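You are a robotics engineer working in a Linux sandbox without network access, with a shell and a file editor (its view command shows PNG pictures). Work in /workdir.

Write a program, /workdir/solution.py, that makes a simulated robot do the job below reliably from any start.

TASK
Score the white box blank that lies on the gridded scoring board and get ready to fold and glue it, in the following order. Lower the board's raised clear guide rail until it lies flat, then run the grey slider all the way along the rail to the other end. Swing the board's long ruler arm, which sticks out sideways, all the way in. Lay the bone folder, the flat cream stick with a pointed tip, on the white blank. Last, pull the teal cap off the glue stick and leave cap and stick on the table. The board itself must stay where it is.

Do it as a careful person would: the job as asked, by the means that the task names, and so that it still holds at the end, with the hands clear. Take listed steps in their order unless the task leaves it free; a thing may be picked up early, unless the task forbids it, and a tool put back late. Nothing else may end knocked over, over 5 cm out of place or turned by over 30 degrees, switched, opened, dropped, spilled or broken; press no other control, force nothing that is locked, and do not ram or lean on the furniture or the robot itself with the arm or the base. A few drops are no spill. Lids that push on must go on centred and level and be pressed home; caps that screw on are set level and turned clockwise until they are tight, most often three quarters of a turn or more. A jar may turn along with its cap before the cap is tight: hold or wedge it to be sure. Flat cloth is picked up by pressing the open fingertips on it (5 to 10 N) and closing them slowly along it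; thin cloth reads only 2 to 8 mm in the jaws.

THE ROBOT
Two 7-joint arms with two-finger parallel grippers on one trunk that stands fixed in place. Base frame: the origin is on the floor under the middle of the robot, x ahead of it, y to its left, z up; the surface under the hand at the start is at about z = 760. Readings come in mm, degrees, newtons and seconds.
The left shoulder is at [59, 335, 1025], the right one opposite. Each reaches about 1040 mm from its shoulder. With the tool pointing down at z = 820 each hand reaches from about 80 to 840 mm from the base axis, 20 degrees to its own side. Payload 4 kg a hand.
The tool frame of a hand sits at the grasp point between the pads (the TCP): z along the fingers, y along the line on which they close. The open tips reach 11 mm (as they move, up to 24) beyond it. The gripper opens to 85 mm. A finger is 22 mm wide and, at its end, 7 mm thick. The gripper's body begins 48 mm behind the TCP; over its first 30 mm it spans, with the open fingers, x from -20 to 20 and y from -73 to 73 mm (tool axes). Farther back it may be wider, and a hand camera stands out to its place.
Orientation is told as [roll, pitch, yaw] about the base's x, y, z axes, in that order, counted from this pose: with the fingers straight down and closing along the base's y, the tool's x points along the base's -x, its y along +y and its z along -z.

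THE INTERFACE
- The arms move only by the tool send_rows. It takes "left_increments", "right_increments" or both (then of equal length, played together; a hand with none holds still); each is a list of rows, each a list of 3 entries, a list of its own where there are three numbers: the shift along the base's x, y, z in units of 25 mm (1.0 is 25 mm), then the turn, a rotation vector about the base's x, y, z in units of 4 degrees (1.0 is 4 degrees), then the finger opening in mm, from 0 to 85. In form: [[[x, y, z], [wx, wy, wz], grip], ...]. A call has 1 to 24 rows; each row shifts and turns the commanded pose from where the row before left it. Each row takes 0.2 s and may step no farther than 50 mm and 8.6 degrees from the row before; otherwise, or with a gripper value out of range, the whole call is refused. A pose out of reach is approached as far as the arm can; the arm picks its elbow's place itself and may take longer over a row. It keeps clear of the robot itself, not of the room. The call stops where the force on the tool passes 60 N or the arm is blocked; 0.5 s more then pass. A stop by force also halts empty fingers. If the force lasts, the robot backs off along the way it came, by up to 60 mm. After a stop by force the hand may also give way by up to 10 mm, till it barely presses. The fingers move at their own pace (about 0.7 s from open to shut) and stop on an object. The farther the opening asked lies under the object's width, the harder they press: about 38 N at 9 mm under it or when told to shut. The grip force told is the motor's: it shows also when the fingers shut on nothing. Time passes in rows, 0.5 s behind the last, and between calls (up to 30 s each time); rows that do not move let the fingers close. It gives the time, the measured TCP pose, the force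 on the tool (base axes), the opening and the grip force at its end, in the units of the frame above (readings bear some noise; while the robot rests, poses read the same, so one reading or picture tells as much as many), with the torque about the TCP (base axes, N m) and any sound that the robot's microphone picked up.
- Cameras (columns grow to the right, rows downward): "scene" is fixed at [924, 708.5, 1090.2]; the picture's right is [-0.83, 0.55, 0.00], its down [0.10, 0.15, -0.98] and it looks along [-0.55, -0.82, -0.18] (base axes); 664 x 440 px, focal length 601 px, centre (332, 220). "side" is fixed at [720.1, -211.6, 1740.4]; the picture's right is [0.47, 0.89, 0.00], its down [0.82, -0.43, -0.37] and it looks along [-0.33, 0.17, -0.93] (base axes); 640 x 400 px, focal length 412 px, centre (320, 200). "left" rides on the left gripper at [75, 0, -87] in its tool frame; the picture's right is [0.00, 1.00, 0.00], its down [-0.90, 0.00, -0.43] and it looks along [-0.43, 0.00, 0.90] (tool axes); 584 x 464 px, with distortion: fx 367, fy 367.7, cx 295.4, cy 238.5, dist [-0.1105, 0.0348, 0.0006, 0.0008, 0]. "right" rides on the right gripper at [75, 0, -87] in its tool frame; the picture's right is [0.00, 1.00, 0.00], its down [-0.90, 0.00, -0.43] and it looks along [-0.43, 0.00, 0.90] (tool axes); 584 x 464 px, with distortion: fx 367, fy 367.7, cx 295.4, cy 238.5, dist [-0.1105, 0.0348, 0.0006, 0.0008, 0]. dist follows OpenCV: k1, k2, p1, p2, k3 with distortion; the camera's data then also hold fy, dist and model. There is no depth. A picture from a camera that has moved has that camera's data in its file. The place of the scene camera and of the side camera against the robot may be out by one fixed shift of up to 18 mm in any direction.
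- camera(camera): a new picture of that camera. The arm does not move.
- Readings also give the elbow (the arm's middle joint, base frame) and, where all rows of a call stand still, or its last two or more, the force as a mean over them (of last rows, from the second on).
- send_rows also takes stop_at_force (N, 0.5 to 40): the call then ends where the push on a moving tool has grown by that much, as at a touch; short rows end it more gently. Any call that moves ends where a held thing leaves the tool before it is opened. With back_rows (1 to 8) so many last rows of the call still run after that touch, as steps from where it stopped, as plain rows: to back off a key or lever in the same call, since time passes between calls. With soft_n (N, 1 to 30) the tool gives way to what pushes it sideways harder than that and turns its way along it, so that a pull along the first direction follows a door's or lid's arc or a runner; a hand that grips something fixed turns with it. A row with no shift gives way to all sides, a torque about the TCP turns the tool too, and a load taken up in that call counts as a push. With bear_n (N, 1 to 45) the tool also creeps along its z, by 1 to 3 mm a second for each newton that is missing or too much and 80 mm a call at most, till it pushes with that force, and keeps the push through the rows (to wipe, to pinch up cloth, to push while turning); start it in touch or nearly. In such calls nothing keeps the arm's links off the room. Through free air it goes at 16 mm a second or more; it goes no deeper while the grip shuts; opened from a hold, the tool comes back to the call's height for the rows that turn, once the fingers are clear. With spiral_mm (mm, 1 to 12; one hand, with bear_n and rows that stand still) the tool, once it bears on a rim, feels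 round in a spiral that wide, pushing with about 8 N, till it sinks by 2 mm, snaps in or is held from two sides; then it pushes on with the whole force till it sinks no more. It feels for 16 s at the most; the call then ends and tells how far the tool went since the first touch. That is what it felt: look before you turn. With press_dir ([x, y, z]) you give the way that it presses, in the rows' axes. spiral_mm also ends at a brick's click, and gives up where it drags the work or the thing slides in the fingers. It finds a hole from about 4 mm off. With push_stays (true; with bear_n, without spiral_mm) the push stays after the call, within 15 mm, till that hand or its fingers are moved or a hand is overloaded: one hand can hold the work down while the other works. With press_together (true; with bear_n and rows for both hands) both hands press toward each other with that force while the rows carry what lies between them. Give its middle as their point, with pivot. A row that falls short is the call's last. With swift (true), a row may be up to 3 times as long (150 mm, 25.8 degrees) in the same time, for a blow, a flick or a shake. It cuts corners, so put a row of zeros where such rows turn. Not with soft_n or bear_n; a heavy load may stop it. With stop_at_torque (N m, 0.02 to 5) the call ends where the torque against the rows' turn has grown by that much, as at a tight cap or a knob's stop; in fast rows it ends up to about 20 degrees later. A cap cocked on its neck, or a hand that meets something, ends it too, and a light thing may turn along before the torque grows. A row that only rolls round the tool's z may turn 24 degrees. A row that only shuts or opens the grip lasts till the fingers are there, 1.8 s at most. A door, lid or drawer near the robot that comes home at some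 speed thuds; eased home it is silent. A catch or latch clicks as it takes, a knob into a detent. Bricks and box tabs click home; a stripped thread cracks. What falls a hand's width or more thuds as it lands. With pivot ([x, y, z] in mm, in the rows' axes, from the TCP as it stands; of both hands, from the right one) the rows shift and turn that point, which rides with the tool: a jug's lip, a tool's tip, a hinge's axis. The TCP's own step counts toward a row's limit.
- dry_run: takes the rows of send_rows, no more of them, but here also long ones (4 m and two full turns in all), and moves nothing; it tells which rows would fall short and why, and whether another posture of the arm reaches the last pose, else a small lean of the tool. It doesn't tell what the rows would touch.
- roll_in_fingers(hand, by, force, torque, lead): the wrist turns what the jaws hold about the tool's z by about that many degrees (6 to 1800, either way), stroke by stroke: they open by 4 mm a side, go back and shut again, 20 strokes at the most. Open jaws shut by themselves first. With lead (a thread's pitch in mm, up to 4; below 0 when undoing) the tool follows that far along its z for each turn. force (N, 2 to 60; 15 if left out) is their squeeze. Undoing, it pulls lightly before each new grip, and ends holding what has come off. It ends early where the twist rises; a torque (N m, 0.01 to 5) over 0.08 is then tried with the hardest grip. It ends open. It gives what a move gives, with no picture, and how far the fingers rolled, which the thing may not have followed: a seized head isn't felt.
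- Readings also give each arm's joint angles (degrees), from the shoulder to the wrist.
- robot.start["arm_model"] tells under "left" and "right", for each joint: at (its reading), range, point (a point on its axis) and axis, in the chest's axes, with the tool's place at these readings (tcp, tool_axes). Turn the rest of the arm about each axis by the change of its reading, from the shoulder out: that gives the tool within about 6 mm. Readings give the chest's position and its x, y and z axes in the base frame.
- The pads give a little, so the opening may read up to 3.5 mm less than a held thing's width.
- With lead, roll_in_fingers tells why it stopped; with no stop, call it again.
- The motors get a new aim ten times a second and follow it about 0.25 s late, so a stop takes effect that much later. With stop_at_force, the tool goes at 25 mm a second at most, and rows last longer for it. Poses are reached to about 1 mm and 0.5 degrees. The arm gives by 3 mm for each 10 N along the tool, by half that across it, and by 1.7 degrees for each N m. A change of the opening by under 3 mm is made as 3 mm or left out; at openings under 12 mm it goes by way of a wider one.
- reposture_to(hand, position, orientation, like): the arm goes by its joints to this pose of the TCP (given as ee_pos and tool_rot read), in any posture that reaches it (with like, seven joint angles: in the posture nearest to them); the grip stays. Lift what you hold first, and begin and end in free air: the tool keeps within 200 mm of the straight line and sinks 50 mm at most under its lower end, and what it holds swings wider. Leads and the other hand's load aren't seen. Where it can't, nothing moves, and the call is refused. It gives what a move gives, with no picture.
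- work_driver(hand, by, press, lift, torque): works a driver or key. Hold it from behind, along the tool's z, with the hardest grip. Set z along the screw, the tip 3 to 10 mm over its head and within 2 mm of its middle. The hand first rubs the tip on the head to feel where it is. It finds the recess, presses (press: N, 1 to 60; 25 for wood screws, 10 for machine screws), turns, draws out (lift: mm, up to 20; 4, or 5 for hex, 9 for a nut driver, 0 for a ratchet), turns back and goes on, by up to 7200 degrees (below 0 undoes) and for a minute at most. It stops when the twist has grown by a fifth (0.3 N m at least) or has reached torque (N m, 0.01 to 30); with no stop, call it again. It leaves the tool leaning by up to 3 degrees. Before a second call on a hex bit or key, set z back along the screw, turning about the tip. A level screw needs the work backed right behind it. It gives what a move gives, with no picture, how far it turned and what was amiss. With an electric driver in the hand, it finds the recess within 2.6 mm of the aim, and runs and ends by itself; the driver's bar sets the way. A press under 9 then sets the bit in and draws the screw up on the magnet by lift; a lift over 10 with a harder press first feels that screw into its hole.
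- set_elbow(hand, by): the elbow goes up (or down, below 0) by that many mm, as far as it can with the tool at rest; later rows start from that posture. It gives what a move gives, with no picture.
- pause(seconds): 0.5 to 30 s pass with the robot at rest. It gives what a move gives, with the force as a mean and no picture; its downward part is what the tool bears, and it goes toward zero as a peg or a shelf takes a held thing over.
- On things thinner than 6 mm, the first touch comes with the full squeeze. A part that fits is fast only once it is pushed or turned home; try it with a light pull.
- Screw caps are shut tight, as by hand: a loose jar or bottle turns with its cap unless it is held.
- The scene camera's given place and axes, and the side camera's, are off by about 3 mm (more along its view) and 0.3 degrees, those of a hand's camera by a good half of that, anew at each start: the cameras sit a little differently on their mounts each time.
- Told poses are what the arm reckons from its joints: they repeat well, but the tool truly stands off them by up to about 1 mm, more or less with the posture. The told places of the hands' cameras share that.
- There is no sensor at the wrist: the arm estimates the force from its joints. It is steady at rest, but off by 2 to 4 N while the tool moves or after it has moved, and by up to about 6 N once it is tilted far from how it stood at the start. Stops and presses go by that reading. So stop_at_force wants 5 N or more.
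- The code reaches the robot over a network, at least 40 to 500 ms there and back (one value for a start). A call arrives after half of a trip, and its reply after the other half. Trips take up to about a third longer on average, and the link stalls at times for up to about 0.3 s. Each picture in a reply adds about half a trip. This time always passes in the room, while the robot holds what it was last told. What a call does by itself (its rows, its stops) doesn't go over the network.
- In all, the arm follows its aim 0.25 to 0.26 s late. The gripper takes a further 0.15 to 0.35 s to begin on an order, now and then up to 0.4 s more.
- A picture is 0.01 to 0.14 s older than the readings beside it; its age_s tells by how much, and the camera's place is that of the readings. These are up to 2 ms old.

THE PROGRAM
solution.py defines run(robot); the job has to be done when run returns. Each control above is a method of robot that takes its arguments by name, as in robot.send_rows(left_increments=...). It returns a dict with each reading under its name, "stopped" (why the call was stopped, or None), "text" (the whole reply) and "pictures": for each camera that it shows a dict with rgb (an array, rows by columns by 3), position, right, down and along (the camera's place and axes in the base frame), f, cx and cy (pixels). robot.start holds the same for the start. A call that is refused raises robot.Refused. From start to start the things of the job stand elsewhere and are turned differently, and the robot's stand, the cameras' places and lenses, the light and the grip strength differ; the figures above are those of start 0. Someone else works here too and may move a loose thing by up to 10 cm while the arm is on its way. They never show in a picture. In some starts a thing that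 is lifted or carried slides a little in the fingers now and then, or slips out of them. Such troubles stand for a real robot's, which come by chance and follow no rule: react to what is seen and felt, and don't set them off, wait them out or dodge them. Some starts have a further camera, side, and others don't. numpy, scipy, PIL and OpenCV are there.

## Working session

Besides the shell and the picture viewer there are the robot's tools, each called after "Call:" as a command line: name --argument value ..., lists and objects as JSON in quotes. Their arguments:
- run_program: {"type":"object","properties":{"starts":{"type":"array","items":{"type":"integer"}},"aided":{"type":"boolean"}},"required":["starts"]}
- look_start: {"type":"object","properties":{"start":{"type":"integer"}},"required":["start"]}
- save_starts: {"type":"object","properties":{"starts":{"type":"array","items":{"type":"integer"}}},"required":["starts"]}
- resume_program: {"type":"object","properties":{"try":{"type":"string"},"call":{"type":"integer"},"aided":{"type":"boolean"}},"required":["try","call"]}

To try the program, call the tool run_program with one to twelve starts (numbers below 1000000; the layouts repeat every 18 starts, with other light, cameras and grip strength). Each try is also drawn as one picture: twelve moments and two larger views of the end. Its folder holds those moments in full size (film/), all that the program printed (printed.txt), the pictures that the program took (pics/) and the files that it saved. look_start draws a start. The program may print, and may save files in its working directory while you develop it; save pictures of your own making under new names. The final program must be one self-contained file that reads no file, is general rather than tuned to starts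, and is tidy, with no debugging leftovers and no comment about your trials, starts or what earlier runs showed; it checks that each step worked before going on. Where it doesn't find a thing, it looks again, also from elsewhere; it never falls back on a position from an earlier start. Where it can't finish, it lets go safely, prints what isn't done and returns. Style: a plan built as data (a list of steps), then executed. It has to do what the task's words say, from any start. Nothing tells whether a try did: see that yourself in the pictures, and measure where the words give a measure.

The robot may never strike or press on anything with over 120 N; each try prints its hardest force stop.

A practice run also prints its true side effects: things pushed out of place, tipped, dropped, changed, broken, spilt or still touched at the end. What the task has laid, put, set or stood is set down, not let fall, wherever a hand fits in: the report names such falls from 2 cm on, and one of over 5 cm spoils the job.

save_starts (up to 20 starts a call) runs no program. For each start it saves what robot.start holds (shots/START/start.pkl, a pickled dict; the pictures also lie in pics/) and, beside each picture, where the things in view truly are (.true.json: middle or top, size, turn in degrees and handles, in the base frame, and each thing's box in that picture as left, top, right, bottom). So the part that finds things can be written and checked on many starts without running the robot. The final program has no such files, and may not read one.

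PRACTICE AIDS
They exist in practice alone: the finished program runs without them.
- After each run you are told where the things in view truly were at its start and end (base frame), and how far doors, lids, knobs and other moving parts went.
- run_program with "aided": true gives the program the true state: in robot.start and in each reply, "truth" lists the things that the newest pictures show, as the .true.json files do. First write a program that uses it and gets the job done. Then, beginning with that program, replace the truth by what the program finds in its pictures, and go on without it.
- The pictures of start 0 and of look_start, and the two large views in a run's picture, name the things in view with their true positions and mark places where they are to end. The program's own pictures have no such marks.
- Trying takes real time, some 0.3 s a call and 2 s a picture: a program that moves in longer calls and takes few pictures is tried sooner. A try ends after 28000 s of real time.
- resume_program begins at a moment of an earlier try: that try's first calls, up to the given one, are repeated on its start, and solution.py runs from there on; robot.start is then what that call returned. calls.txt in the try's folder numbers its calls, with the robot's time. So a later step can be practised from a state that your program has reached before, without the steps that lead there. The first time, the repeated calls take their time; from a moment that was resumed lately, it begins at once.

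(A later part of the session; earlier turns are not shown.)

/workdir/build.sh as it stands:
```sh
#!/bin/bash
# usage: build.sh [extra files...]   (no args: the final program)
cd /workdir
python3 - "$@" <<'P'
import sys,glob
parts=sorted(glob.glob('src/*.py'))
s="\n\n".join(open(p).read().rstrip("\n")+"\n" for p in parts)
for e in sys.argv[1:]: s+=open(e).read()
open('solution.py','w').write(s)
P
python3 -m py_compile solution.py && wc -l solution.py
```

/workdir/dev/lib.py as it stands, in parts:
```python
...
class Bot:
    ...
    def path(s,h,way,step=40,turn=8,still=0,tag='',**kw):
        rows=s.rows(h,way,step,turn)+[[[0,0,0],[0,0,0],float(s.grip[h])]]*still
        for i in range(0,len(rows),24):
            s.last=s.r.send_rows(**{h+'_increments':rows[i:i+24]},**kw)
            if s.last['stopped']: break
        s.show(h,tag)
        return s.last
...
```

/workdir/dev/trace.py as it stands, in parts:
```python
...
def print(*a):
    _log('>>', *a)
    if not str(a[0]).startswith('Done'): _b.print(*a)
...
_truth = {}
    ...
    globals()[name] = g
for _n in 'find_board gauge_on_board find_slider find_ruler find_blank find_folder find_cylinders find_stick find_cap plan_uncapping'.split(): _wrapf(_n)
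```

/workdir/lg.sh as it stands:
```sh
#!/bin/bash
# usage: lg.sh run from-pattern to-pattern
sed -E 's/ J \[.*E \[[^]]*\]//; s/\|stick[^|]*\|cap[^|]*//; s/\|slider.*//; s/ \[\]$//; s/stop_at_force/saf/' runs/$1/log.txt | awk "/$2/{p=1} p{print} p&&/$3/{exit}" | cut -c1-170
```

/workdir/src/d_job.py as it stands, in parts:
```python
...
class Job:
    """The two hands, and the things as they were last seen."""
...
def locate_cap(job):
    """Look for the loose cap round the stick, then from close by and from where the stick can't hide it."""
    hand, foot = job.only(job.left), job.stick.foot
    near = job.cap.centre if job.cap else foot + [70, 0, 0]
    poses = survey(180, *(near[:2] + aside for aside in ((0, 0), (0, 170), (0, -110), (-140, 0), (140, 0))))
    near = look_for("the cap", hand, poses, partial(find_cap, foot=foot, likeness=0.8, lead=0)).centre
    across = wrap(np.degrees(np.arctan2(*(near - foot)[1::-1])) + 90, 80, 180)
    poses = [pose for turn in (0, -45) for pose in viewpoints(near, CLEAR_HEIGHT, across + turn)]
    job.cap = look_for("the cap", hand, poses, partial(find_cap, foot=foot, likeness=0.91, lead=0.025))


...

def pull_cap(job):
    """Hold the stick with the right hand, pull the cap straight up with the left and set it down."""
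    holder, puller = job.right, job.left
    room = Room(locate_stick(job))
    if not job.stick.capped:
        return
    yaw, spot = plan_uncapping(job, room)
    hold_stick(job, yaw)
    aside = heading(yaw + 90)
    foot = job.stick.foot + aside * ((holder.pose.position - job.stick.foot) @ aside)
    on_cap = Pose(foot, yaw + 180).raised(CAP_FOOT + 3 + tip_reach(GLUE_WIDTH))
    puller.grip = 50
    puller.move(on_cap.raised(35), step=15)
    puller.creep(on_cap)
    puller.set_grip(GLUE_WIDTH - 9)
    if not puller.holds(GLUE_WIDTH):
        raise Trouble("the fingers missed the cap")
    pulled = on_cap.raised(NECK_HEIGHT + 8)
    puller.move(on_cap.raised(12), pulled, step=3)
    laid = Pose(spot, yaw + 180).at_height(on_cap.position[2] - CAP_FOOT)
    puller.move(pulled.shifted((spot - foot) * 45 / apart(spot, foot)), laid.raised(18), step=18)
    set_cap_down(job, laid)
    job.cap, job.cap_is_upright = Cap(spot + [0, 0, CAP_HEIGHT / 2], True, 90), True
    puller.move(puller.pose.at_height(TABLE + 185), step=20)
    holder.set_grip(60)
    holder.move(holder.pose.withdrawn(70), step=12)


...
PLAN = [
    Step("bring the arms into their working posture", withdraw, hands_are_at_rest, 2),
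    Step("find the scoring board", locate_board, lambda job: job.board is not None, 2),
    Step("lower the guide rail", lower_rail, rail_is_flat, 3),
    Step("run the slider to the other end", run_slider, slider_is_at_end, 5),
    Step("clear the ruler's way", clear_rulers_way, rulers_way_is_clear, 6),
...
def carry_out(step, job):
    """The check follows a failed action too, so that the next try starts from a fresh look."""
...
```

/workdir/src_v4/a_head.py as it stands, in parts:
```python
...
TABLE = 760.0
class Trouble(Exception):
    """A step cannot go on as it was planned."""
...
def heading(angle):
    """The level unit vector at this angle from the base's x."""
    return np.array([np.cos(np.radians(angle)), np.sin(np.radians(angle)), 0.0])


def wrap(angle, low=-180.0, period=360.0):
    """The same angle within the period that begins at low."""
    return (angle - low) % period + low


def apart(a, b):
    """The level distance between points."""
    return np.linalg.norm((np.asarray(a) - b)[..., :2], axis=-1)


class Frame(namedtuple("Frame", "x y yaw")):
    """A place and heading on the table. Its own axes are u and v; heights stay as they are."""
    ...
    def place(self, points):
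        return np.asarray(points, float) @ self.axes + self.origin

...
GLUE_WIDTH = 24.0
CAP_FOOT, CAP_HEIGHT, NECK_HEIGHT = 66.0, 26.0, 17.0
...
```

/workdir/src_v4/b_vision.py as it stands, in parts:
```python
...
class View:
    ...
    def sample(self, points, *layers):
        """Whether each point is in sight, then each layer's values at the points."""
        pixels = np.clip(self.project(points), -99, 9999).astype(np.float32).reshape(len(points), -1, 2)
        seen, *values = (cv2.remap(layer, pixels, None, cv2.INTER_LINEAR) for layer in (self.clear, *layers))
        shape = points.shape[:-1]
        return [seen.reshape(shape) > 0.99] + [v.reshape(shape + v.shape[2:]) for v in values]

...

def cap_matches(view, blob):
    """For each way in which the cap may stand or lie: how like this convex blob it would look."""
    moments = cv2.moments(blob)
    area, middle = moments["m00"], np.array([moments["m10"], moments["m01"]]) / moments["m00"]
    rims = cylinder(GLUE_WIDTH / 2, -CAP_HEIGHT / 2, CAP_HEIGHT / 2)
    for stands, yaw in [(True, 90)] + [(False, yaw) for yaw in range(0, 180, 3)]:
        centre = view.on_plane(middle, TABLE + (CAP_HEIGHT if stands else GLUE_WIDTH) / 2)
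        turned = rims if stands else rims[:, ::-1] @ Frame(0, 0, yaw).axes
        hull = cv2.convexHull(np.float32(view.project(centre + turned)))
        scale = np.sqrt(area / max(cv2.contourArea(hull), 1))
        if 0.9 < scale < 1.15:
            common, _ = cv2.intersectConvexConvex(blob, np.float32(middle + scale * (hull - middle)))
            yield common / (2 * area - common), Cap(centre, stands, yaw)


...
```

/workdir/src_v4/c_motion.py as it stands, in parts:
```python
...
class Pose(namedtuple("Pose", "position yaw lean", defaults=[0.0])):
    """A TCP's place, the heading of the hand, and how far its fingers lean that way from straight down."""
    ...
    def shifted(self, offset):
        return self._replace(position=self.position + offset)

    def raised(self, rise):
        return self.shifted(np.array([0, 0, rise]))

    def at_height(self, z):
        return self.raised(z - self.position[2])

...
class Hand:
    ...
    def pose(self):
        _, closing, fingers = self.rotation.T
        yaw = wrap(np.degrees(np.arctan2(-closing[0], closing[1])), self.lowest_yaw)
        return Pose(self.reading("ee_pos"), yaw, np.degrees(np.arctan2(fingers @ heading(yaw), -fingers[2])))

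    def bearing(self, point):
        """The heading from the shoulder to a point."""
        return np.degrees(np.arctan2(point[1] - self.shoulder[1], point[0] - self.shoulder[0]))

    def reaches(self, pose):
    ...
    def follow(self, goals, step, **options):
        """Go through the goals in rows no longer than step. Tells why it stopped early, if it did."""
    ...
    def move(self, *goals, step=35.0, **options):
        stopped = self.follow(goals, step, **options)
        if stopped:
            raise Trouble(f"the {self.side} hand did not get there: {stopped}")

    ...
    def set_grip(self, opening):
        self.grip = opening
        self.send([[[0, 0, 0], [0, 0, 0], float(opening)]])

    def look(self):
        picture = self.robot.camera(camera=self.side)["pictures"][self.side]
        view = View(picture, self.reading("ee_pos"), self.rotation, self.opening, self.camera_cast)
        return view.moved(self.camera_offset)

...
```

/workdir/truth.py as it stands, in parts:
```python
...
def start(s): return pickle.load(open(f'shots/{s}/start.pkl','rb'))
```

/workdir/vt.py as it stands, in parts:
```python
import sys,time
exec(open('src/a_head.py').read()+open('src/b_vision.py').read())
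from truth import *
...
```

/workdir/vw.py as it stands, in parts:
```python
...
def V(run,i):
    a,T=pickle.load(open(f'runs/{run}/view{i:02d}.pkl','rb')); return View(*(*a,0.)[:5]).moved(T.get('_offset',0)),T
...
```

```bash
cd /workdir && python3 - <<'P'
import re
p='src/b_vision.py'; s=open(p).read()
s=s.replace('''def cap_matches(view, blob):''','''def base_height(view, foot):
    """How high over the table the glue stick's teal base begins, in a picture from its side."""
    facing = Frame(*foot[:2], direction(foot, view.camera["position"]))
    heights = np.arange(-6, 40, 0.25)
    points = facing.place([[[GLUE_WIDTH / 2, v, TABLE + z] for v in range(-3, 4)] for z in heights])
    _, teal = view.sample(points, np.float32(view.teal))
    return np.append(heights[teal.mean(1) > 0.5], heights[-1])[0]


def cap_matches(view, blob):''')
open(p,'w').write(s)

p='src/a_head.py'; s=open(p).read()
s=s.replace('''def wrap(angle, low''','''def direction(start, goal):
    """The heading from one point to another."""
    return np.degrees(np.arctan2(goal[1] - start[1], goal[0] - start[0]))


def wrap(angle, low''')
open(p,'w').write(s)

p='src/c_motion.py'; s=open(p).read()
s=s.replace('''        """The heading from the shoulder to a point."""
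        return np.degrees(np.arctan2(point[1] - self.shoulder[1], point[0] - self.shoulder[0]))
''','''        return direction(self.shoulder, point)
''')
open(p,'w').write(s)

p='src/d_job.py'; s=open(p).read()
s=s.replace('''wrap(np.degrees(np.arctan2(*(near - foot)[1::-1])) + 90, 80, 180)''','''wrap(direction(foot, near) + 90, 80, 180)''')
s=s.replace('''def pull_cap(job):
''','''def draw_cap_up(job, foot, on_cap):
    """Pull the gripped cap straight up. If the stick slides up with it, bring the stick back down to the table."""
    holder = job.right
    standing = base_height(holder.look(), foot)
    job.left.move(on_cap.raised(12), on_cap.raised(NECK_HEIGHT + 8), step=3)
    rise = base_height(holder.look(), foot) - standing
    if rise > 2.5:
        stopped = holder.follow([holder.pose.raised(-min(rise - 1, 21))], 3.0)
        if stopped or base_height(holder.look(), foot) - standing > 8:
            holder.set_grip(60)
            raise Trouble("the glue stick came up with its cap")


def pull_cap(job):
''')
s=s.replace('''    pulled = on_cap.raised(NECK_HEIGHT + 8)
    puller.move(on_cap.raised(12), pulled, step=3)
    laid = Pose(spot, yaw + 180).at_height(on_cap.position[2] - CAP_FOOT)
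    puller.move(pulled.shifted((spot - foot) * 45 / apart(spot, foot)), laid.raised(18), step=18)
''','''    draw_cap_up(job, foot, on_cap)
    clear = on_cap.raised(NECK_HEIGHT + 23)
    laid = Pose(spot, yaw + 180).at_height(on_cap.position[2] - CAP_FOOT)
    puller.move(clear, clear.shifted(45 * heading(direction(foot, spot))), laid.raised(18), step=20)
''')
open(p,'w').write(s)
P
sed -i "s/find_cap plan_uncapping'/find_cap plan_uncapping base_height'/" dev/trace.py
cat > dev/e14.py <<'E'

def run(robot):
    job = Job(robot); L, R = job.left, job.right
    sh = lambda: [[_truth.get(n, {}).get(k) for k in ('centre', 'tilt')] for n in ('glue stick', 'glue stick cap')]
    job.board = Frame(550., -50., 0.); job.swing = 88.
    for step in PLAN[-3:]:
        print('   RESULT', carry_out(step, job), sh())
E
./build.sh dev/trace.py dev/e14.py; sed -n 88,96p runs/037_start401/calls.txt; cat vw.py
python3 - <<'P'
import sys; sys.path.insert(0,'/workdir')
from vw import *
for r,i in [('039_start401',2),('039_start401',4),('039_start401',6),('039_start401',9),('039_start401',14),('038_start401',2)]:
    v,T=V(r,i); print(r,i,base_height(v,np.array([484.1,229.9,760.])), T['glue stick']['centre'][2]-801.5)
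P
```

```text
1455 solution.py
88 197.3 s send_rows
89 197.4 s camera
90 199.0 s send_rows
91 199.2 s camera
92 204.2 s send_rows
93 207.7 s send_rows
94 207.8 s camera
95 210.2 s send_rows
96 210.3 s camera
from vt import *
import pickle
def V(run,i):
    a,T=pickle.load(open(f'runs/{run}/view{i:02d}.pkl','rb')); return View(*(*a,0.)[:5]).moved(T.get('_offset',0)),T
def draw(v,items,sc=1.0,mask=True):
    im=v.rgb.copy()
    if mask: im[v.clear==0]=im[v.clear==0]*0.7+[50,0,0]
    im=cv2.resize(np.uint8(np.clip(im[...,::-1],0,255)),None,fx=sc,fy=sc,interpolation=cv2.INTER_CUBIC)
    for edges,frame,cues in items:
        seen,found,off=edge_offsets(v,edges,frame,3.0,cues); slack=1.0+0.7*v.pixel_size(frame.place(edges[:,:3].mean(0)))
        for p,s,f,o in zip(v.project(frame.place(edges[:,:3])),seen,found,off):
            cv2.circle(im,tuple(np.int32((p+.5)*sc)),1,(255,0,0) if not s else (0,0,255) if not f else (0,160,0) if abs(o)<slack else (0,200,255),-1)
    return im
039_start401 2 1.75 -0.5
039_start401 4 3.0 1.5
039_start401 6 10.0 8.5
039_start401 9 12.25 10.5
039_start401 14 10.75 9.5
038_start401 2 20.0 9.5
```

Call:
resume_program --try "037_start401" --call 91 --aided true

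```text
start 401: the program ran to its end; ended at 259 s after 33 calls; force stops 0; side effects: none; picture: runs/041_start401/film.png
truly, at the start (base frame, mm): clear guide rail middle [552.0, 65.0, 813.0], turned to 91.0 degrees (shut 0.0, open 92.0); scoring slider middle [708.0, 70.0, 823.0], slid to 0.0 (shut 0.0, open 305.0); swing-out ruler middle [404.0, -245.0, 773.0], turned to 0.0 degrees (shut 88.0, open 0.0); bone folder middle [544.0, -470.0, 763.0], turned 177.0 degrees; white box blank middle [560.0, -30.0, 779.0], its own corners [[451.0, 28.0, 779.0], [453.0, -93.0, 779.0], [669.0, -88.0, 779.0], [667.0, 32.0, 779.0]], 100% lying open; glue stick middle [485.0, 230.0, 801.0], turned -90.0 degrees; glue stick cap middle [485.0, 230.0, 839.0], turned -90.0 degrees; scoring board middle [550.0, -50.0, 774.0], turned -90.0 degrees; scoring button middle [708.0, 77.0, 822.0], slid to -0.0 (shut 0.0, open 2.0); pulpboard coaster middle [635.0, -540.0, 761.0], turned -88.0 degrees
truly, at the end (base frame, mm): clear guide rail middle [552.0, 37.0, 783.0], turned to -0.0 degrees (shut 0.0, open 92.0); scoring slider middle [403.0, 28.0, 787.0], slid to 305.0 (shut 0.0, open 305.0); swing-out ruler middle [492.0, -163.0, 773.0], turned to 88.0 degrees (shut 88.0, open 0.0); bone folder middle [560.0, -39.0, 782.0], turned -179.0 degrees; white box blank middle [560.0, -29.0, 779.0], its own corners [[451.0, 29.0, 779.0], [453.0, -92.0, 779.0], [669.0, -88.0, 779.0], [667.0, 33.0, 779.0]], 100% lying open; glue stick middle [485.0, 229.0, 801.0], turned -89.0 degrees; glue stick cap middle [543.0, 268.0, 773.0], turned -90.0 degrees; pulpboard coaster middle [635.0, -540.0, 761.0], turned -88.0 degrees; scored card base middle [710.0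, 445.0, 760.0], its own corners [[600.0, 511.0, 761.0], [605.0, 371.0, 761.0], [820.0, 379.0, 761.0], [816.0, 518.0, 761.0]], 100% lying open; rubber stamp middle [722.0, -555.0, 773.0], turned -81.0 degrees; orange box blank middle [715.0, 285.0, 760.0], its own corners [[610.0, 351.0, 761.0], [604.0, 230.0, 761.0], [820.0, 219.0, 761.0], [826.0, 339.0, 761.0]], 100% lying open; note card middle [632.0, -685.0, 760.0], its own corners [[597.0, -620.0, 760.0], [590.0, -747.0, 760.0], [667.0, -751.0, 760.0], [673.0, -624.0, 760.0]], 100% lying open; paper offcut middle [755.0, -421.0, 760.0], its own corners [[691.0, -416.0, 760.0], [729.0, -480.0, 760.0], [819.0, -426.0, 760.0], [781.0, -362.0, 760.0]], 100% lying open; folded paper slip middle [767.0, -401.0, 769.0], its own corners [[724.0, -382.0, 762.0], [759.0, -448.0, 762.0], [761.0, -447.0, 763.0], [726.0, -381.0, 763.0]], 52% lying open; folded scrap paper middle [763.0, -412.0, 763.0], its own corners [[704.0, -389.0, 760.0], [756.0, -475.0, 760.0], [756.0, -474.0, 761.0], [705.0, -389.0, 761.0]], 51% lying open; purple card sheet middle [710.0, 615.0, 760.0], its own corners [[605.0, 688.0, 761.0], [600.0, 549.0, 761.0], [816.0, 541.0, 761.0], [820.0, 681.0, 761.0]], 100% lying open
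truly, parts that move: clear guide rail turns from 0 (shut) to 92 (open) degrees: 91 at the start, -0 to 91 on the way, -0 at the end; scoring slider slides from 0 (shut) to 305 (open) mm: 0 at the start, 0 to 305 on the way, 305 at the end; swing-out ruler turns from 88 (shut) to 0 (open) degrees: 0 at the start, 0 to 88 on the way, 88 at the end; scoring button slides from 0 (shut) to 2 (open) mm: -0 at the start, -0 to -0 on the way, -0 at the end; punch ram slides from 0 (shut) to 11 (open) mm: -0 at the start, -0 to -0 on the way, -0 at the end; punch lever turns from 0 (shut) to 8 (open) degrees: -0 at the start, -0 to -0 on the way, -0 at the end; orange ink pad lid turns from 0 (shut) to 150 (open) degrees: -0 at the start, -0 to -0 on the way, -0 at the end
   RESULT True [[[485.0, 229.0, 801.0], 0], [[543.0, 268.0, 773.0], 0]]
   RESULT True [[[485.0, 229.0, 801.0], 0], [[543.0, 268.0, 773.0], 0]]
   RESULT True [[[485.0, 229.0, 801.0], 0], [[543.0, 268.0, 773.0], 0]]
```

```bash
cd /workdir && ./lg.sh 041_start401 "op 24.5" "op 45" | cut -c1-150
```

```text
  [226.1] left n=1  -> [484.5, 229.7, 853.5] yaw 213.1 lean 0.4 op 24.5 F [0.2, -0.3, 1.0] 
  view05 right |folder [560, -39, 782] -179.0 |board [550, -50, 774] -90.0 
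     base_height -> 1.75 (0.0s)
  [228.8] left n=9  -> [483.4, 229.9, 878.4] yaw 213.2 lean 0.0 op 24.5 F [-0.2, -0.1, -0.9] 
  view06 right |folder [560, -39, 782] -179.0 |board [550, -50, 774] -90.0 
     base_height -> 13.50 (0.0s)
  [230.4] right n=4  -> [477.4, 224.9, 798.0] yaw 33.1 lean 54.8 op 23.6 F [-1.9, -0.6, -2.1] 
  view07 right |folder [560, -39, 782] -179.0 |board [550, -50, 774] -90.0 
     base_height -> 2.25 (0.0s)
  [233.1] left n=9  -> [542.7, 268.0, 805.1] yaw 213.2 lean 0.0 op 24.5 F [-0.3, -1.0, 1.3] 
  [236.9] left n=17 {'saf': 5} -> [542.0, 268.4, 787.2] yaw 213.2 lean 0.0 op 24.5 F [0.3, 0.6, 0.3] stopped in row 16 (left hand): TOUCH
  [238.4] left n=1  -> [542.1, 268.3, 787.2] yaw 213.2 lean 0.0 op 45.2 F [0.4, 0.2, -0.1] 
```

```bash
cd /workdir && cat > dev/e15.py <<'E'

_mode = ['loose', 'regrip']
_draw = draw_cap_up
def draw_cap_up(job, foot, on_cap):
    L, R = job.left, job.right
    mode = _mode.pop(0) if _mode else None
    print('MODE', mode)
    mv = L.move
    def move(*a, **k):
        L.move = mv
        if mode: R.set_grip(28)
        mv(*a, **k)
        if mode == 'regrip': R.set_grip(12)
    L.move = move
    _draw(job, foot, on_cap)
def run(robot):
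    job = Job(robot); L, R = job.left, job.right
    sh = lambda: [[_truth.get(n, {}).get(k) for k in ('centre', 'tilt')] for n in ('glue stick', 'glue stick cap')]
    job.board = Frame(550., -50., 0.); job.swing = 88.
    for step in PLAN[-3:]:
        print('   RESULT', carry_out(step, job), sh())
E
./build.sh dev/trace.py dev/e15.py
```

```text
1469 solution.py
```

Call:
resume_program --try "037_start401" --call 91 --aided true

```text
start 401: the program ran to its end; ended at 310 s after 62 calls; force stops 0; side effects: none; picture: runs/042_start401/film.png
truly, at the start (base frame, mm): clear guide rail middle [552.0, 65.0, 813.0], turned to 91.0 degrees (shut 0.0, open 92.0); scoring slider middle [708.0, 70.0, 823.0], slid to 0.0 (shut 0.0, open 305.0); swing-out ruler middle [404.0, -245.0, 773.0], turned to 0.0 degrees (shut 88.0, open 0.0); bone folder middle [544.0, -470.0, 763.0], turned 177.0 degrees; white box blank middle [560.0, -30.0, 779.0], its own corners [[451.0, 28.0, 779.0], [453.0, -93.0, 779.0], [669.0, -88.0, 779.0], [667.0, 32.0, 779.0]], 100% lying open; glue stick middle [485.0, 230.0, 801.0], turned -90.0 degrees; glue stick cap middle [485.0, 230.0, 839.0], turned -90.0 degrees; scoring board middle [550.0, -50.0, 774.0], turned -90.0 degrees; scoring button middle [708.0, 77.0, 822.0], slid to -0.0 (shut 0.0, open 2.0); pulpboard coaster middle [635.0, -540.0, 761.0], turned -88.0 degrees
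truly, at the end (base frame, mm): clear guide rail middle [552.0, 37.0, 783.0], turned to -0.0 degrees (shut 0.0, open 92.0); scoring slider middle [403.0, 28.0, 787.0], slid to 305.0 (shut 0.0, open 305.0); swing-out ruler middle [492.0, -163.0, 773.0], turned to 88.0 degrees (shut 88.0, open 0.0); bone folder middle [560.0, -39.0, 782.0], turned -179.0 degrees; white box blank middle [560.0, -29.0, 779.0], its own corners [[451.0, 29.0, 779.0], [453.0, -92.0, 779.0], [669.0, -88.0, 779.0], [667.0, 33.0, 779.0]], 100% lying open; glue stick middle [484.0, 230.0, 801.0], turned -88.0 degrees; glue stick cap middle [543.0, 268.0, 773.0], turned -90.0 degrees; pulpboard coaster middle [635.0, -540.0, 761.0], turned -88.0 degrees; scored card base middle [710.0, 445.0, 760.0], its own corners [[600.0, 511.0, 761.0], [605.0, 371.0, 761.0], [820.0, 379.0, 761.0], [816.0, 518.0, 761.0]], 100% lying open; rubber stamp middle [722.0, -555.0, 773.0], turned -81.0 degrees; orange box blank middle [715.0, 285.0, 760.0], its own corners [[610.0, 351.0, 761.0], [604.0, 230.0, 761.0], [820.0, 219.0, 761.0], [826.0, 339.0, 761.0]], 100% lying open; note card middle [632.0, -685.0, 760.0], its own corners [[597.0, -620.0, 760.0], [590.0, -747.0, 760.0], [667.0, -751.0, 760.0], [673.0, -624.0, 760.0]], 100% lying open; paper offcut middle [755.0, -421.0, 760.0], its own corners [[691.0, -416.0, 760.0], [729.0, -480.0, 760.0], [819.0, -426.0, 760.0], [781.0, -362.0, 760.0]], 100% lying open; folded paper slip middle [767.0, -401.0, 769.0], its own corners [[724.0, -382.0, 762.0], [759.0, -448.0, 762.0], [761.0, -447.0, 763.0], [726.0, -381.0, 763.0]], 52% lying open; folded scrap paper middle [763.0, -412.0, 763.0], its own corners [[704.0, -389.0, 760.0], [756.0, -475.0, 760.0], [756.0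, -474.0, 761.0], [705.0, -389.0, 761.0]], 51% lying open; purple card sheet middle [710.0, 615.0, 760.0], its own corners [[605.0, 688.0, 761.0], [600.0, 549.0, 761.0], [816.0, 541.0, 761.0], [820.0, 681.0, 761.0]], 100% lying open
truly, parts that move: clear guide rail turns from 0 (shut) to 92 (open) degrees: 91 at the start, -0 to 91 on the way, -0 at the end; scoring slider slides from 0 (shut) to 305 (open) mm: 0 at the start, 0 to 305 on the way, 305 at the end; swing-out ruler turns from 88 (shut) to 0 (open) degrees: 0 at the start, 0 to 88 on the way, 88 at the end; scoring button slides from 0 (shut) to 2 (open) mm: -0 at the start, -0 to -0 on the way, -0 at the end; punch ram slides from 0 (shut) to 11 (open) mm: -0 at the start, -0 to -0 on the way, -0 at the end; punch lever turns from 0 (shut) to 8 (open) degrees: -0 at the start, -0 to -0 on the way, -0 at the end
MODE loose
pull the cap off the glue stick: the glue stick came up with its cap
MODE regrip
   RESULT True [[[484.0, 230.0, 801.0], 0], [[543.0, 268.0, 773.0], 0]]
   RESULT True [[[484.0, 230.0, 801.0], 0], [[543.0, 268.0, 773.0], 0]]
   RESULT True [[[484.0, 230.0, 801.0], 0], [[543.0, 268.0, 773.0], 0]]
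```

```bash
cd /workdir && ./lg.sh 042_start401 "MODE" "RESULT" | grep -v "find_cyl\|view" | cut -c1-140
```

```text
>> MODE loose
     base_height -> 1.75 (0.0s)
  [227.5] right n=1  -> [477.0, 224.4, 809.1] yaw 33.1 lean 55.3 op 28.4 F [-2.7, 1.7, -0.1] 
  [230.0] left n=9  -> [483.5, 228.8, 878.3] yaw 213.3 lean -0.4 op 24.5 F [-0.5, -0.2, -0.5] 
     base_height -> 26.75 (0.0s)
  [232.6] right n=8  -> [477.0, 225.1, 788.0] yaw 33.1 lean 55.3 op 28.4 F [-2.1, -0.2, -1.1] 
     base_height -> 26.50 (0.0s)
  [234.1] right n=1  -> [476.7, 225.2, 787.9] yaw 33.1 lean 55.3 op 60.4 F [-2.2, -0.3, -0.7] 
>> pull the cap off the glue stick: the glue stick came up with its cap
  [237.6] left n=24 {'saf': 5} -> [483.4, 228.7, 853.1] yaw 213.3 lean -0.4 op 24.5 F [-1.2, -0.6, 0.4] stopped in row 14 (left hand): TOUCH
  [238.8] left n=1  -> [483.3, 228.7, 853.1] yaw 213.3 lean -0.4 op 40.0 F [-1.2, -0.9, 0.1] 
  [240.5] left n=5  -> [483.7, 229.1, 910.5] yaw 213.3 lean -0.2 op 40.5 F [-1.3, 0.2, 0.1] 
  [242.3] right n=6  -> [428.3, 193.8, 827.2] yaw 33.2 lean 55.3 op 60.4 F [-3.4, -0.6, -0.9] 
  [243.6] right n=3  -> [428.3, 193.6, 910.2] yaw 33.1 lean 55.2 op 60.4 F [-2.8, 0.5, 0.0] 
  [248.6] right n=21  -> [420.5, -430.1, 1020.0] yaw -89.9 lean -0.1 op 85.2 F [-0.2, -0.1, 0.9] 
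  [250.9] left n=6  -> [588.3, 229.7, 990.0] yaw 179.9 lean 0.0 op 85.2 F [0.0, 0.0, 1.2] 
     find_stick -> ([482.9, 229.8, 760.0],True) (0.3s)
  [252.5] left n=2  -> [586.4, 229.4, 989.7] yaw 179.9 lean -0.1 op 85.2 F [-1.2, -0.2, 1.2] 
     find_stick -> ([483.3, 229.6, 760.0],True) (0.3s)
     plan_uncapping -> (33.07,[542.0, 267.8, 760.0]) (0.1s)
  [254.9] left n=6  -> [483.9, 230.3, 945.5] yaw 213.3 lean 0.2 op 85.2 F [-1.1, 0.7, -0.8] 
     find_stick -> ([483.5, 229.4, 760.0],True) (0.3s)
  [261.3] right n=22  -> [429.3, 194.0, 849.2] yaw 33.2 lean 55.3 op 60.4 F [-2.2, -0.2, -1.4] 
     find_stick -> ([483.6, 229.4, 760.0],True) (0.3s)
  [265.5] right n=14 {'saf': 9} -> [476.8, 224.6, 808.8] yaw 33.1 lean 54.9 op 60.4 F [-4.2, -0.8, -1.5] 
     find_stick -> ([483.5, 229.4, 760.0],True) (0.3s)
  [268.2] right n=1  -> [476.7, 224.5, 808.7] yaw 33.1 lean 54.9 op 23.6 F [-4.2, -0.9, -1.5] 
  [269.6] left n=4  -> [483.8, 228.9, 887.0] yaw 213.1 lean -0.0 op 50.0 F [0.1, 0.1, 0.9] 
  [271.7] left n=7 {'saf': 9} -> [483.6, 228.7, 852.6] yaw 213.1 lean -0.2 op 50.0 F [0.8, -1.3, -0.1] 
  [273.1] left n=1  -> [483.4, 228.8, 852.9] yaw 213.1 lean -0.2 op 24.5 F [-0.1, -0.5, 0.5] 
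>> MODE regrip
     base_height -> 1.75 (0.0s)
  [274.4] right n=1  -> [476.3, 224.8, 808.7] yaw 33.1 lean 54.9 op 28.4 F [-4.0, -0.6, -1.0] 
  [277.0] left n=10  -> [485.0, 229.0, 878.3] yaw 213.1 lean 0.2 op 24.5 F [-0.2, 1.3, -0.1] 
  [278.5] right n=1  -> [476.7, 224.3, 808.5] yaw 33.0 lean 54.9 op 24.0 F [-2.8, -1.5, -1.3] 
     base_height -> 27.00 (0.0s)
  [280.9] right n=8  -> [475.7, 225.1, 787.4] yaw 33.1 lean 54.9 op 24.0 F [-3.7, 0.2, -0.3] 
     base_height -> 6.00 (0.0s)
  [283.6] left n=9  -> [541.7, 268.4, 804.7] yaw 212.7 lean -0.2 op 24.5 F [-0.4, 0.5, 0.6] 
  [287.4] left n=17 {'saf': 5} -> [541.4, 267.6, 786.6] yaw 212.6 lean -0.2 op 24.5 F [-0.1, 1.9, 0.3] stopped in row 15 (left hand): TOUCH
  [289.1] left n=1  -> [541.4, 267.5, 786.6] yaw 212.6 lean -0.2 op 45.2 F [-0.1, 1.8, -0.1] 
  [291.3] left n=8  -> [541.2, 268.5, 945.6] yaw 212.7 lean -0.2 op 45.2 F [1.0, 1.0, -0.6] 
  [292.8] right n=1  -> [475.9, 224.9, 787.5] yaw 33.1 lean 54.9 op 60.9 F [-3.5, 0.2, -0.2] 
  [294.7] right n=6  -> [427.7, 193.8, 827.8] yaw 33.1 lean 54.9 op 60.9 F [-2.5, -0.3, -1.2] 
  [296.1] right n=3  -> [427.7, 193.6, 910.2] yaw 33.0 lean 54.8 op 60.9 F [-3.3, 0.1, -0.8] 
  [300.9] right n=21  -> [419.8, -430.1, 1019.6] yaw -90.0 lean 0.1 op 85.2 F [-0.7, -1.6, 0.6] 
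  [302.7] left n=6  -> [588.3, 228.9, 989.0] yaw 180.3 lean 0.1 op 85.2 F [-0.1, 0.4, 0.4] 
     find_stick -> ([482.2, 230.0, 760.0],False) (0.4s)
>>    RESULT True [[[484.0, 230.0, 801.0], 0], [[543.0, 268.0, 773.0], 0]]
```

```bash
cd /workdir && rm -rf src_v5 && cp -r src src_v5 && ./build.sh dev/trace.py
```

```text
1448 solution.py
```

Call:
run_program --starts '[409,410,411,412,413,414,415,416,417,418,419,420]'

```text
start 409: the program ran to its end; ended at 237 s after 113 calls; force stops 0; side effects: none; picture: runs/043_start409/film.png
truly, at the start (base frame, mm): clear guide rail middle [552.0, 115.0, 813.0], turned to 91.0 degrees (shut 0.0, open 92.0); scoring slider middle [708.0, 120.0, 823.0], slid to 0.0 (shut 0.0, open 305.0); swing-out ruler middle [404.0, -195.0, 773.0], turned to 0.0 degrees (shut 88.0, open 0.0); bone folder middle [517.0, -396.0, 763.0], turned -8.0 degrees; white box blank middle [560.0, 20.0, 779.0], its own corners [[451.0, 78.0, 779.0], [453.0, -43.0, 779.0], [669.0, -38.0, 779.0], [667.0, 82.0, 779.0]], 100% lying open; glue stick middle [485.0, 280.0, 801.0], turned -90.0 degrees; glue stick cap middle [485.0, 280.0, 839.0], turned -90.0 degrees; scoring board middle [550.0, 0.0, 774.0], turned -90.0 degrees; scoring button middle [708.0, 127.0, 822.0], slid to -0.0 (shut 0.0, open 2.0)
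truly, at the end (base frame, mm): clear guide rail middle [552.0, 87.0, 783.0], turned to -0.0 degrees (shut 0.0, open 92.0); scoring slider middle [403.0, 78.0, 787.0], slid to 305.0 (shut 0.0, open 305.0); swing-out ruler middle [492.0, -113.0, 773.0], turned to 88.0 degrees (shut 88.0, open 0.0); bone folder middle [555.0, 20.0, 782.0], turned 24.0 degrees; white box blank middle [560.0, 20.0, 779.0], its own corners [[451.0, 79.0, 779.0], [453.0, -42.0, 779.0], [669.0, -39.0, 779.0], [667.0, 82.0, 779.0]], 100% lying open; glue stick middle [486.0, 279.0, 801.0], turned -90.0 degrees; glue stick cap middle [543.0, 319.0, 773.0], turned -90.0 degrees; pulpboard coaster middle [635.0, -490.0, 761.0], turned -88.0 degrees; note card middle [632.0, -635.0, 760.0], its own corners [[597.0, -570.0, 760.0], [590.0, -697.0, 760.0], [667.0, -701.0, 760.0], [673.0, -574.0, 760.0]], 100% lying open; scored card base middle [710.0, 495.0, 760.0], its own corners [[600.0, 561.0, 761.0], [605.0, 421.0, 761.0], [820.0, 429.0, 761.0], [816.0, 568.0, 761.0]], 100% lying open; rubber stamp middle [722.0, -505.0, 773.0], turned -81.0 degrees; orange box blank middle [715.0, 335.0, 760.0], its own corners [[610.0, 401.0, 761.0], [604.0, 280.0, 761.0], [820.0, 269.0, 761.0], [826.0, 389.0, 761.0]], 100% lying open; rubber stamp middle [707.0, -588.0, 773.0], turned -111.0 degrees; scoring button middle [403.0, 78.0, 795.0], slid to -0.0 (shut 0.0, open 2.0); paper offcut middle [755.0, -371.0, 760.0], its own corners [[691.0, -366.0, 760.0], [729.0, -430.0, 760.0], [819.0, -376.0, 760.0], [781.0, -312.0, 760.0]], 100% lying open; folded scrap paper middle [763.0, -362.0, 763.0], its own corners [[704.0, -339.0, 760.0], [756.0, -425.0, 760.0], [756.0, -424.0, 761.0], [705.0, -339.0, 761.0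]], 51% lying open
truly, parts that move: clear guide rail turns from 0 (shut) to 92 (open) degrees: 91 at the start, -0 to 91 on the way, -0 at the end; scoring slider slides from 0 (shut) to 305 (open) mm: 0 at the start, 0 to 305 on the way, 305 at the end; swing-out ruler turns from 88 (shut) to 0 (open) degrees: 0 at the start, 0 to 88 on the way, 88 at the end; scoring button slides from 0 (shut) to 2 (open) mm: -0 at the start, -0 to -0 on the way, -0 at the end; punch ram slides from 0 (shut) to 11 (open) mm: -0 at the start, -0 to -0 on the way, -0 at the end; punch lever turns from 0 (shut) to 8 (open) degrees: -0 at the start, -0 to -0 on the way, -0 at the end; orange ink pad lid turns from 0 (shut) to 150 (open) degrees: -0 at the start, -0 to -0 on the way, -0 at the end
lay the bone folder on the blank: the right hand did not get there: stopped in row 8 (right hand): the held thing left the tool; the commanded pose is now the measured one

start 410: the program ran to its end; ended at 281 s after 114 calls; force stops 0; side effects: none; picture: runs/043_start410/film.png
truly, at the start (base frame, mm): clear guide rail middle [552.0, 165.0, 813.0], turned to 91.0 degrees (shut 0.0, open 92.0); scoring slider middle [708.0, 170.0, 823.0], slid to 0.0 (shut 0.0, open 305.0); swing-out ruler middle [404.0, -145.0, 773.0], turned to 0.0 degrees (shut 88.0, open 0.0); bone folder middle [537.0, -314.0, 763.0], turned 112.0 degrees; white box blank middle [560.0, 70.0, 779.0], its own corners [[451.0, 128.0, 779.0], [453.0, 7.0, 779.0], [669.0, 12.0, 779.0], [667.0, 132.0, 779.0]], 100% lying open; glue stick middle [485.0, 330.0, 801.0], turned -90.0 degrees; glue stick cap middle [485.0, 330.0, 839.0], turned -90.0 degrees; scoring button middle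 [708.0, 177.0, 822.0], slid to -0.0 (shut 0.0, open 2.0); scoring board middle [550.0, 50.0, 774.0], turned -90.0 degrees; orange box blank middle [715.0, 385.0, 760.0], its own corners [[610.0, 451.0, 761.0], [604.0, 330.0, 761.0], [820.0, 319.0, 761.0], [826.0, 439.0, 761.0]], 100% lying open; grid sheet middle [748.0, 1.0, 760.0], its own corners [[608.0, 217.0, 760.0], [608.0, -215.0, 760.0], [888.0, -215.0, 760.0], [888.0, 217.0, 760.0]], 100% lying open
truly, at the end (base frame, mm): clear guide rail middle [552.0, 137.0, 783.0], turned to -0.0 degrees (shut 0.0, open 92.0); scoring slider middle [403.0, 128.0, 787.0], slid to 305.0 (shut 0.0, open 305.0); swing-out ruler middle [492.0, -63.0, 773.0], turned to 88.0 degrees (shut 88.0, open 0.0); bone folder middle [559.0, 63.0, 782.0], turned -178.0 degrees; white box blank middle [560.0, 70.0, 779.0], its own corners [[451.0, 128.0, 779.0], [453.0, 7.0, 779.0], [669.0, 12.0, 779.0], [667.0, 133.0, 779.0]], 100% lying open; glue stick middle [485.0, 329.0, 801.0], turned -90.0 degrees; glue stick cap middle [542.0, 373.0, 773.0], turned -91.0 degrees; pulpboard coaster middle [635.0, -440.0, 761.0], turned -88.0 degrees; note card middle [632.0, -585.0, 760.0], its own corners [[597.0, -520.0, 760.0], [590.0, -647.0, 760.0], [667.0, -651.0, 760.0], [673.0, -524.0, 760.0]], 100% lying open; scoring button middle [403.0, 128.0, 795.0], slid to -0.0 (shut 0.0, open 2.0); rubber stamp middle [722.0, -455.0, 773.0], turned -81.0 degrees; rubber stamp middle [707.0, -538.0, 773.0], turned -111.0 degrees; orange box blank middle [715.0, 385.0, 760.0], its own corners [[610.0, 451.0, 761.0], [604.0, 330.0, 761.0], [820.0, 319.0, 761.0], [826.0, 439.0, 761.0]], 100% lying open; scored card base middle [710.0, 545.0,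 760.0], its own corners [[600.0, 611.0, 761.0], [605.0, 471.0, 761.0], [820.0, 479.0, 761.0], [816.0, 618.0, 761.0]], 100% lying open; paper offcut middle [755.0, -321.0, 760.0], its own corners [[691.0, -316.0, 760.0], [729.0, -380.0, 760.0], [819.0, -326.0, 760.0], [781.0, -262.0, 760.0]], 100% lying open; rubber stamp middle [728.0, -635.0, 773.0], turned -62.0 degrees
truly, parts that move: clear guide rail turns from 0 (shut) to 92 (open) degrees: 91 at the start, -0 to 91 on the way, -0 at the end; scoring slider slides from 0 (shut) to 305 (open) mm: 0 at the start, 0 to 305 on the way, 305 at the end; swing-out ruler turns from 88 (shut) to 0 (open) degrees: 0 at the start, 0 to 88 on the way, 88 at the end; scoring button slides from 0 (shut) to 2 (open) mm: -0 at the start, -0 to -0 on the way, -0 at the end; punch ram slides from 0 (shut) to 11 (open) mm: -0 at the start, -0 to -0 on the way, -0 at the end; punch lever turns from 0 (shut) to 8 (open) degrees: -0 at the start, -0 to -0 on the way, -0 at the end; orange ink pad lid turns from 0 (shut) to 150 (open) degrees: -0 at the start, -0 to -0 on the way, -0 at the end

start 411: the program ran to its end; ended at 292 s after 121 calls; force stops 0; side effects: none; picture: runs/043_start411/film.png
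truly, at the start (base frame, mm): clear guide rail middle [602.0, 65.0, 813.0], turned to 91.0 degrees (shut 0.0, open 92.0); scoring slider middle [758.0, 70.0, 823.0], slid to 0.0 (shut 0.0, open 305.0); swing-out ruler middle [454.0, -245.0, 773.0], turned to 0.0 degrees (shut 88.0, open 0.0); bone folder middle [576.0, -473.0, 763.0], turned 94.0 degrees; white box blank middle [610.0, -30.0, 779.0], its own corners [[501.0, 28.0, 779.0], [503.0, -92.0, 779.0], [719.0, -88.0, 779.0], [717.0, 33.0, 779.0]], 100% lying open; glue stick middle [535.0, 230.0, 801.0], turned -90.0 degrees; glue stick cap middle [535.0, 230.0, 839.0], turned -90.0 degrees; scoring button middle [758.0, 78.0, 822.0], slid to -0.0 (shut 0.0, open 2.0); scoring board middle [600.0, -50.0, 774.0], turned -90.0 degrees; orange box blank middle [765.0, 285.0, 760.0], its own corners [[660.0, 351.0, 761.0], [654.0, 230.0, 761.0], [870.0, 219.0, 761.0], [876.0, 340.0, 761.0]], 100% lying open; scored card base middle [760.0, 445.0, 760.0], its own corners [[650.0, 511.0, 761.0], [655.0, 371.0, 761.0], [870.0, 379.0, 761.0], [865.0, 519.0, 761.0]], 100% lying open
truly, at the end (base frame, mm): clear guide rail middle [602.0, 38.0, 782.0], turned to -0.0 degrees (shut 0.0, open 92.0); scoring slider middle [453.0, 28.0, 787.0], slid to 305.0 (shut 0.0, open 305.0); swing-out ruler middle [542.0, -162.0, 773.0], turned to 88.0 degrees (shut 88.0, open 0.0); bone folder middle [606.0, -39.0, 782.0], turned -179.0 degrees; white box blank middle [609.0, -30.0, 779.0], its own corners [[500.0, 28.0, 779.0], [502.0, -93.0, 779.0], [718.0, -89.0, 779.0], [716.0, 32.0, 779.0]], 100% lying open; glue stick middle [536.0, 229.0, 801.0], turned -90.0 degrees; glue stick cap middle [596.0, 266.0, 773.0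], turned -89.0 degrees; pulpboard coaster middle [685.0, -540.0, 761.0], turned -88.0 degrees; scored card base middle [760.0, 445.0, 760.0], its own corners [[650.0, 511.0, 761.0], [655.0, 371.0, 761.0], [870.0, 379.0, 761.0], [865.0, 519.0, 761.0]], 100% lying open; rubber stamp middle [772.0, -555.0, 773.0], turned -81.0 degrees; note card middle [682.0, -685.0, 760.0], its own corners [[647.0, -620.0, 760.0], [641.0, -746.0, 760.0], [717.0, -750.0, 760.0], [723.0, -624.0, 760.0]], 100% lying open
truly, parts that move: clear guide rail turns from 0 (shut) to 92 (open) degrees: 91 at the start, -0 to 91 on the way, -0 at the end; scoring slider slides from 0 (shut) to 305 (open) mm: 0 at the start, 0 to 305 on the way, 305 at the end; swing-out ruler turns from 88 (shut) to 0 (open) degrees: 0 at the start, 0 to 88 on the way, 88 at the end; scoring button slides from 0 (shut) to 2 (open) mm: -0 at the start, -0 to -0 on the way, -0 at the end; punch ram slides from 0 (shut) to 11 (open) mm: -0 at the start, -0 to -0 on the way, -0 at the end; punch lever turns from 0 (shut) to 8 (open) degrees: -0 at the start, -0 to -0 on the way, -0 at the end; orange ink pad lid turns from 0 (shut) to 150 (open) degrees: -0 at the start, -0 to -0 on the way, -0 at the end

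start 412: the program ran to its end; ended at 294 s after 153 calls; force stops 0; side effects: none; picture: runs/043_start412/film.png
truly, at the start (base frame, mm): clear guide rail middle [552.0, 115.0, 813.0], turned to 91.0 degrees (shut 0.0, open 92.0); scoring slider middle [708.0, 120.0, 823.0], slid to 0.0 (shut 0.0, open 305.0); swing-out ruler middle [404.0, -195.0, 773.0], turned to 0.0 degrees (shut 88.0, open 0.0); bone folder middle [475.0, -316.0, 763.0], turned 161.0 degrees; white box blank middle [560.0, 20.0, 779.0], its own corners [[451.0, 78.0, 779.0], [453.0, -43.0, 779.0], [669.0, -38.0, 779.0], [667.0, 82.0, 779.0]], 100% lying open; glue stick middle [485.0, 280.0, 801.0], turned -90.0 degrees; glue stick cap middle [485.0, 280.0, 839.0], turned -90.0 degrees; scoring board middle [550.0, 0.0, 774.0], turned -90.0 degrees; scoring button middle [708.0, 127.0, 822.0], slid to -0.0 (shut 0.0, open 2.0)
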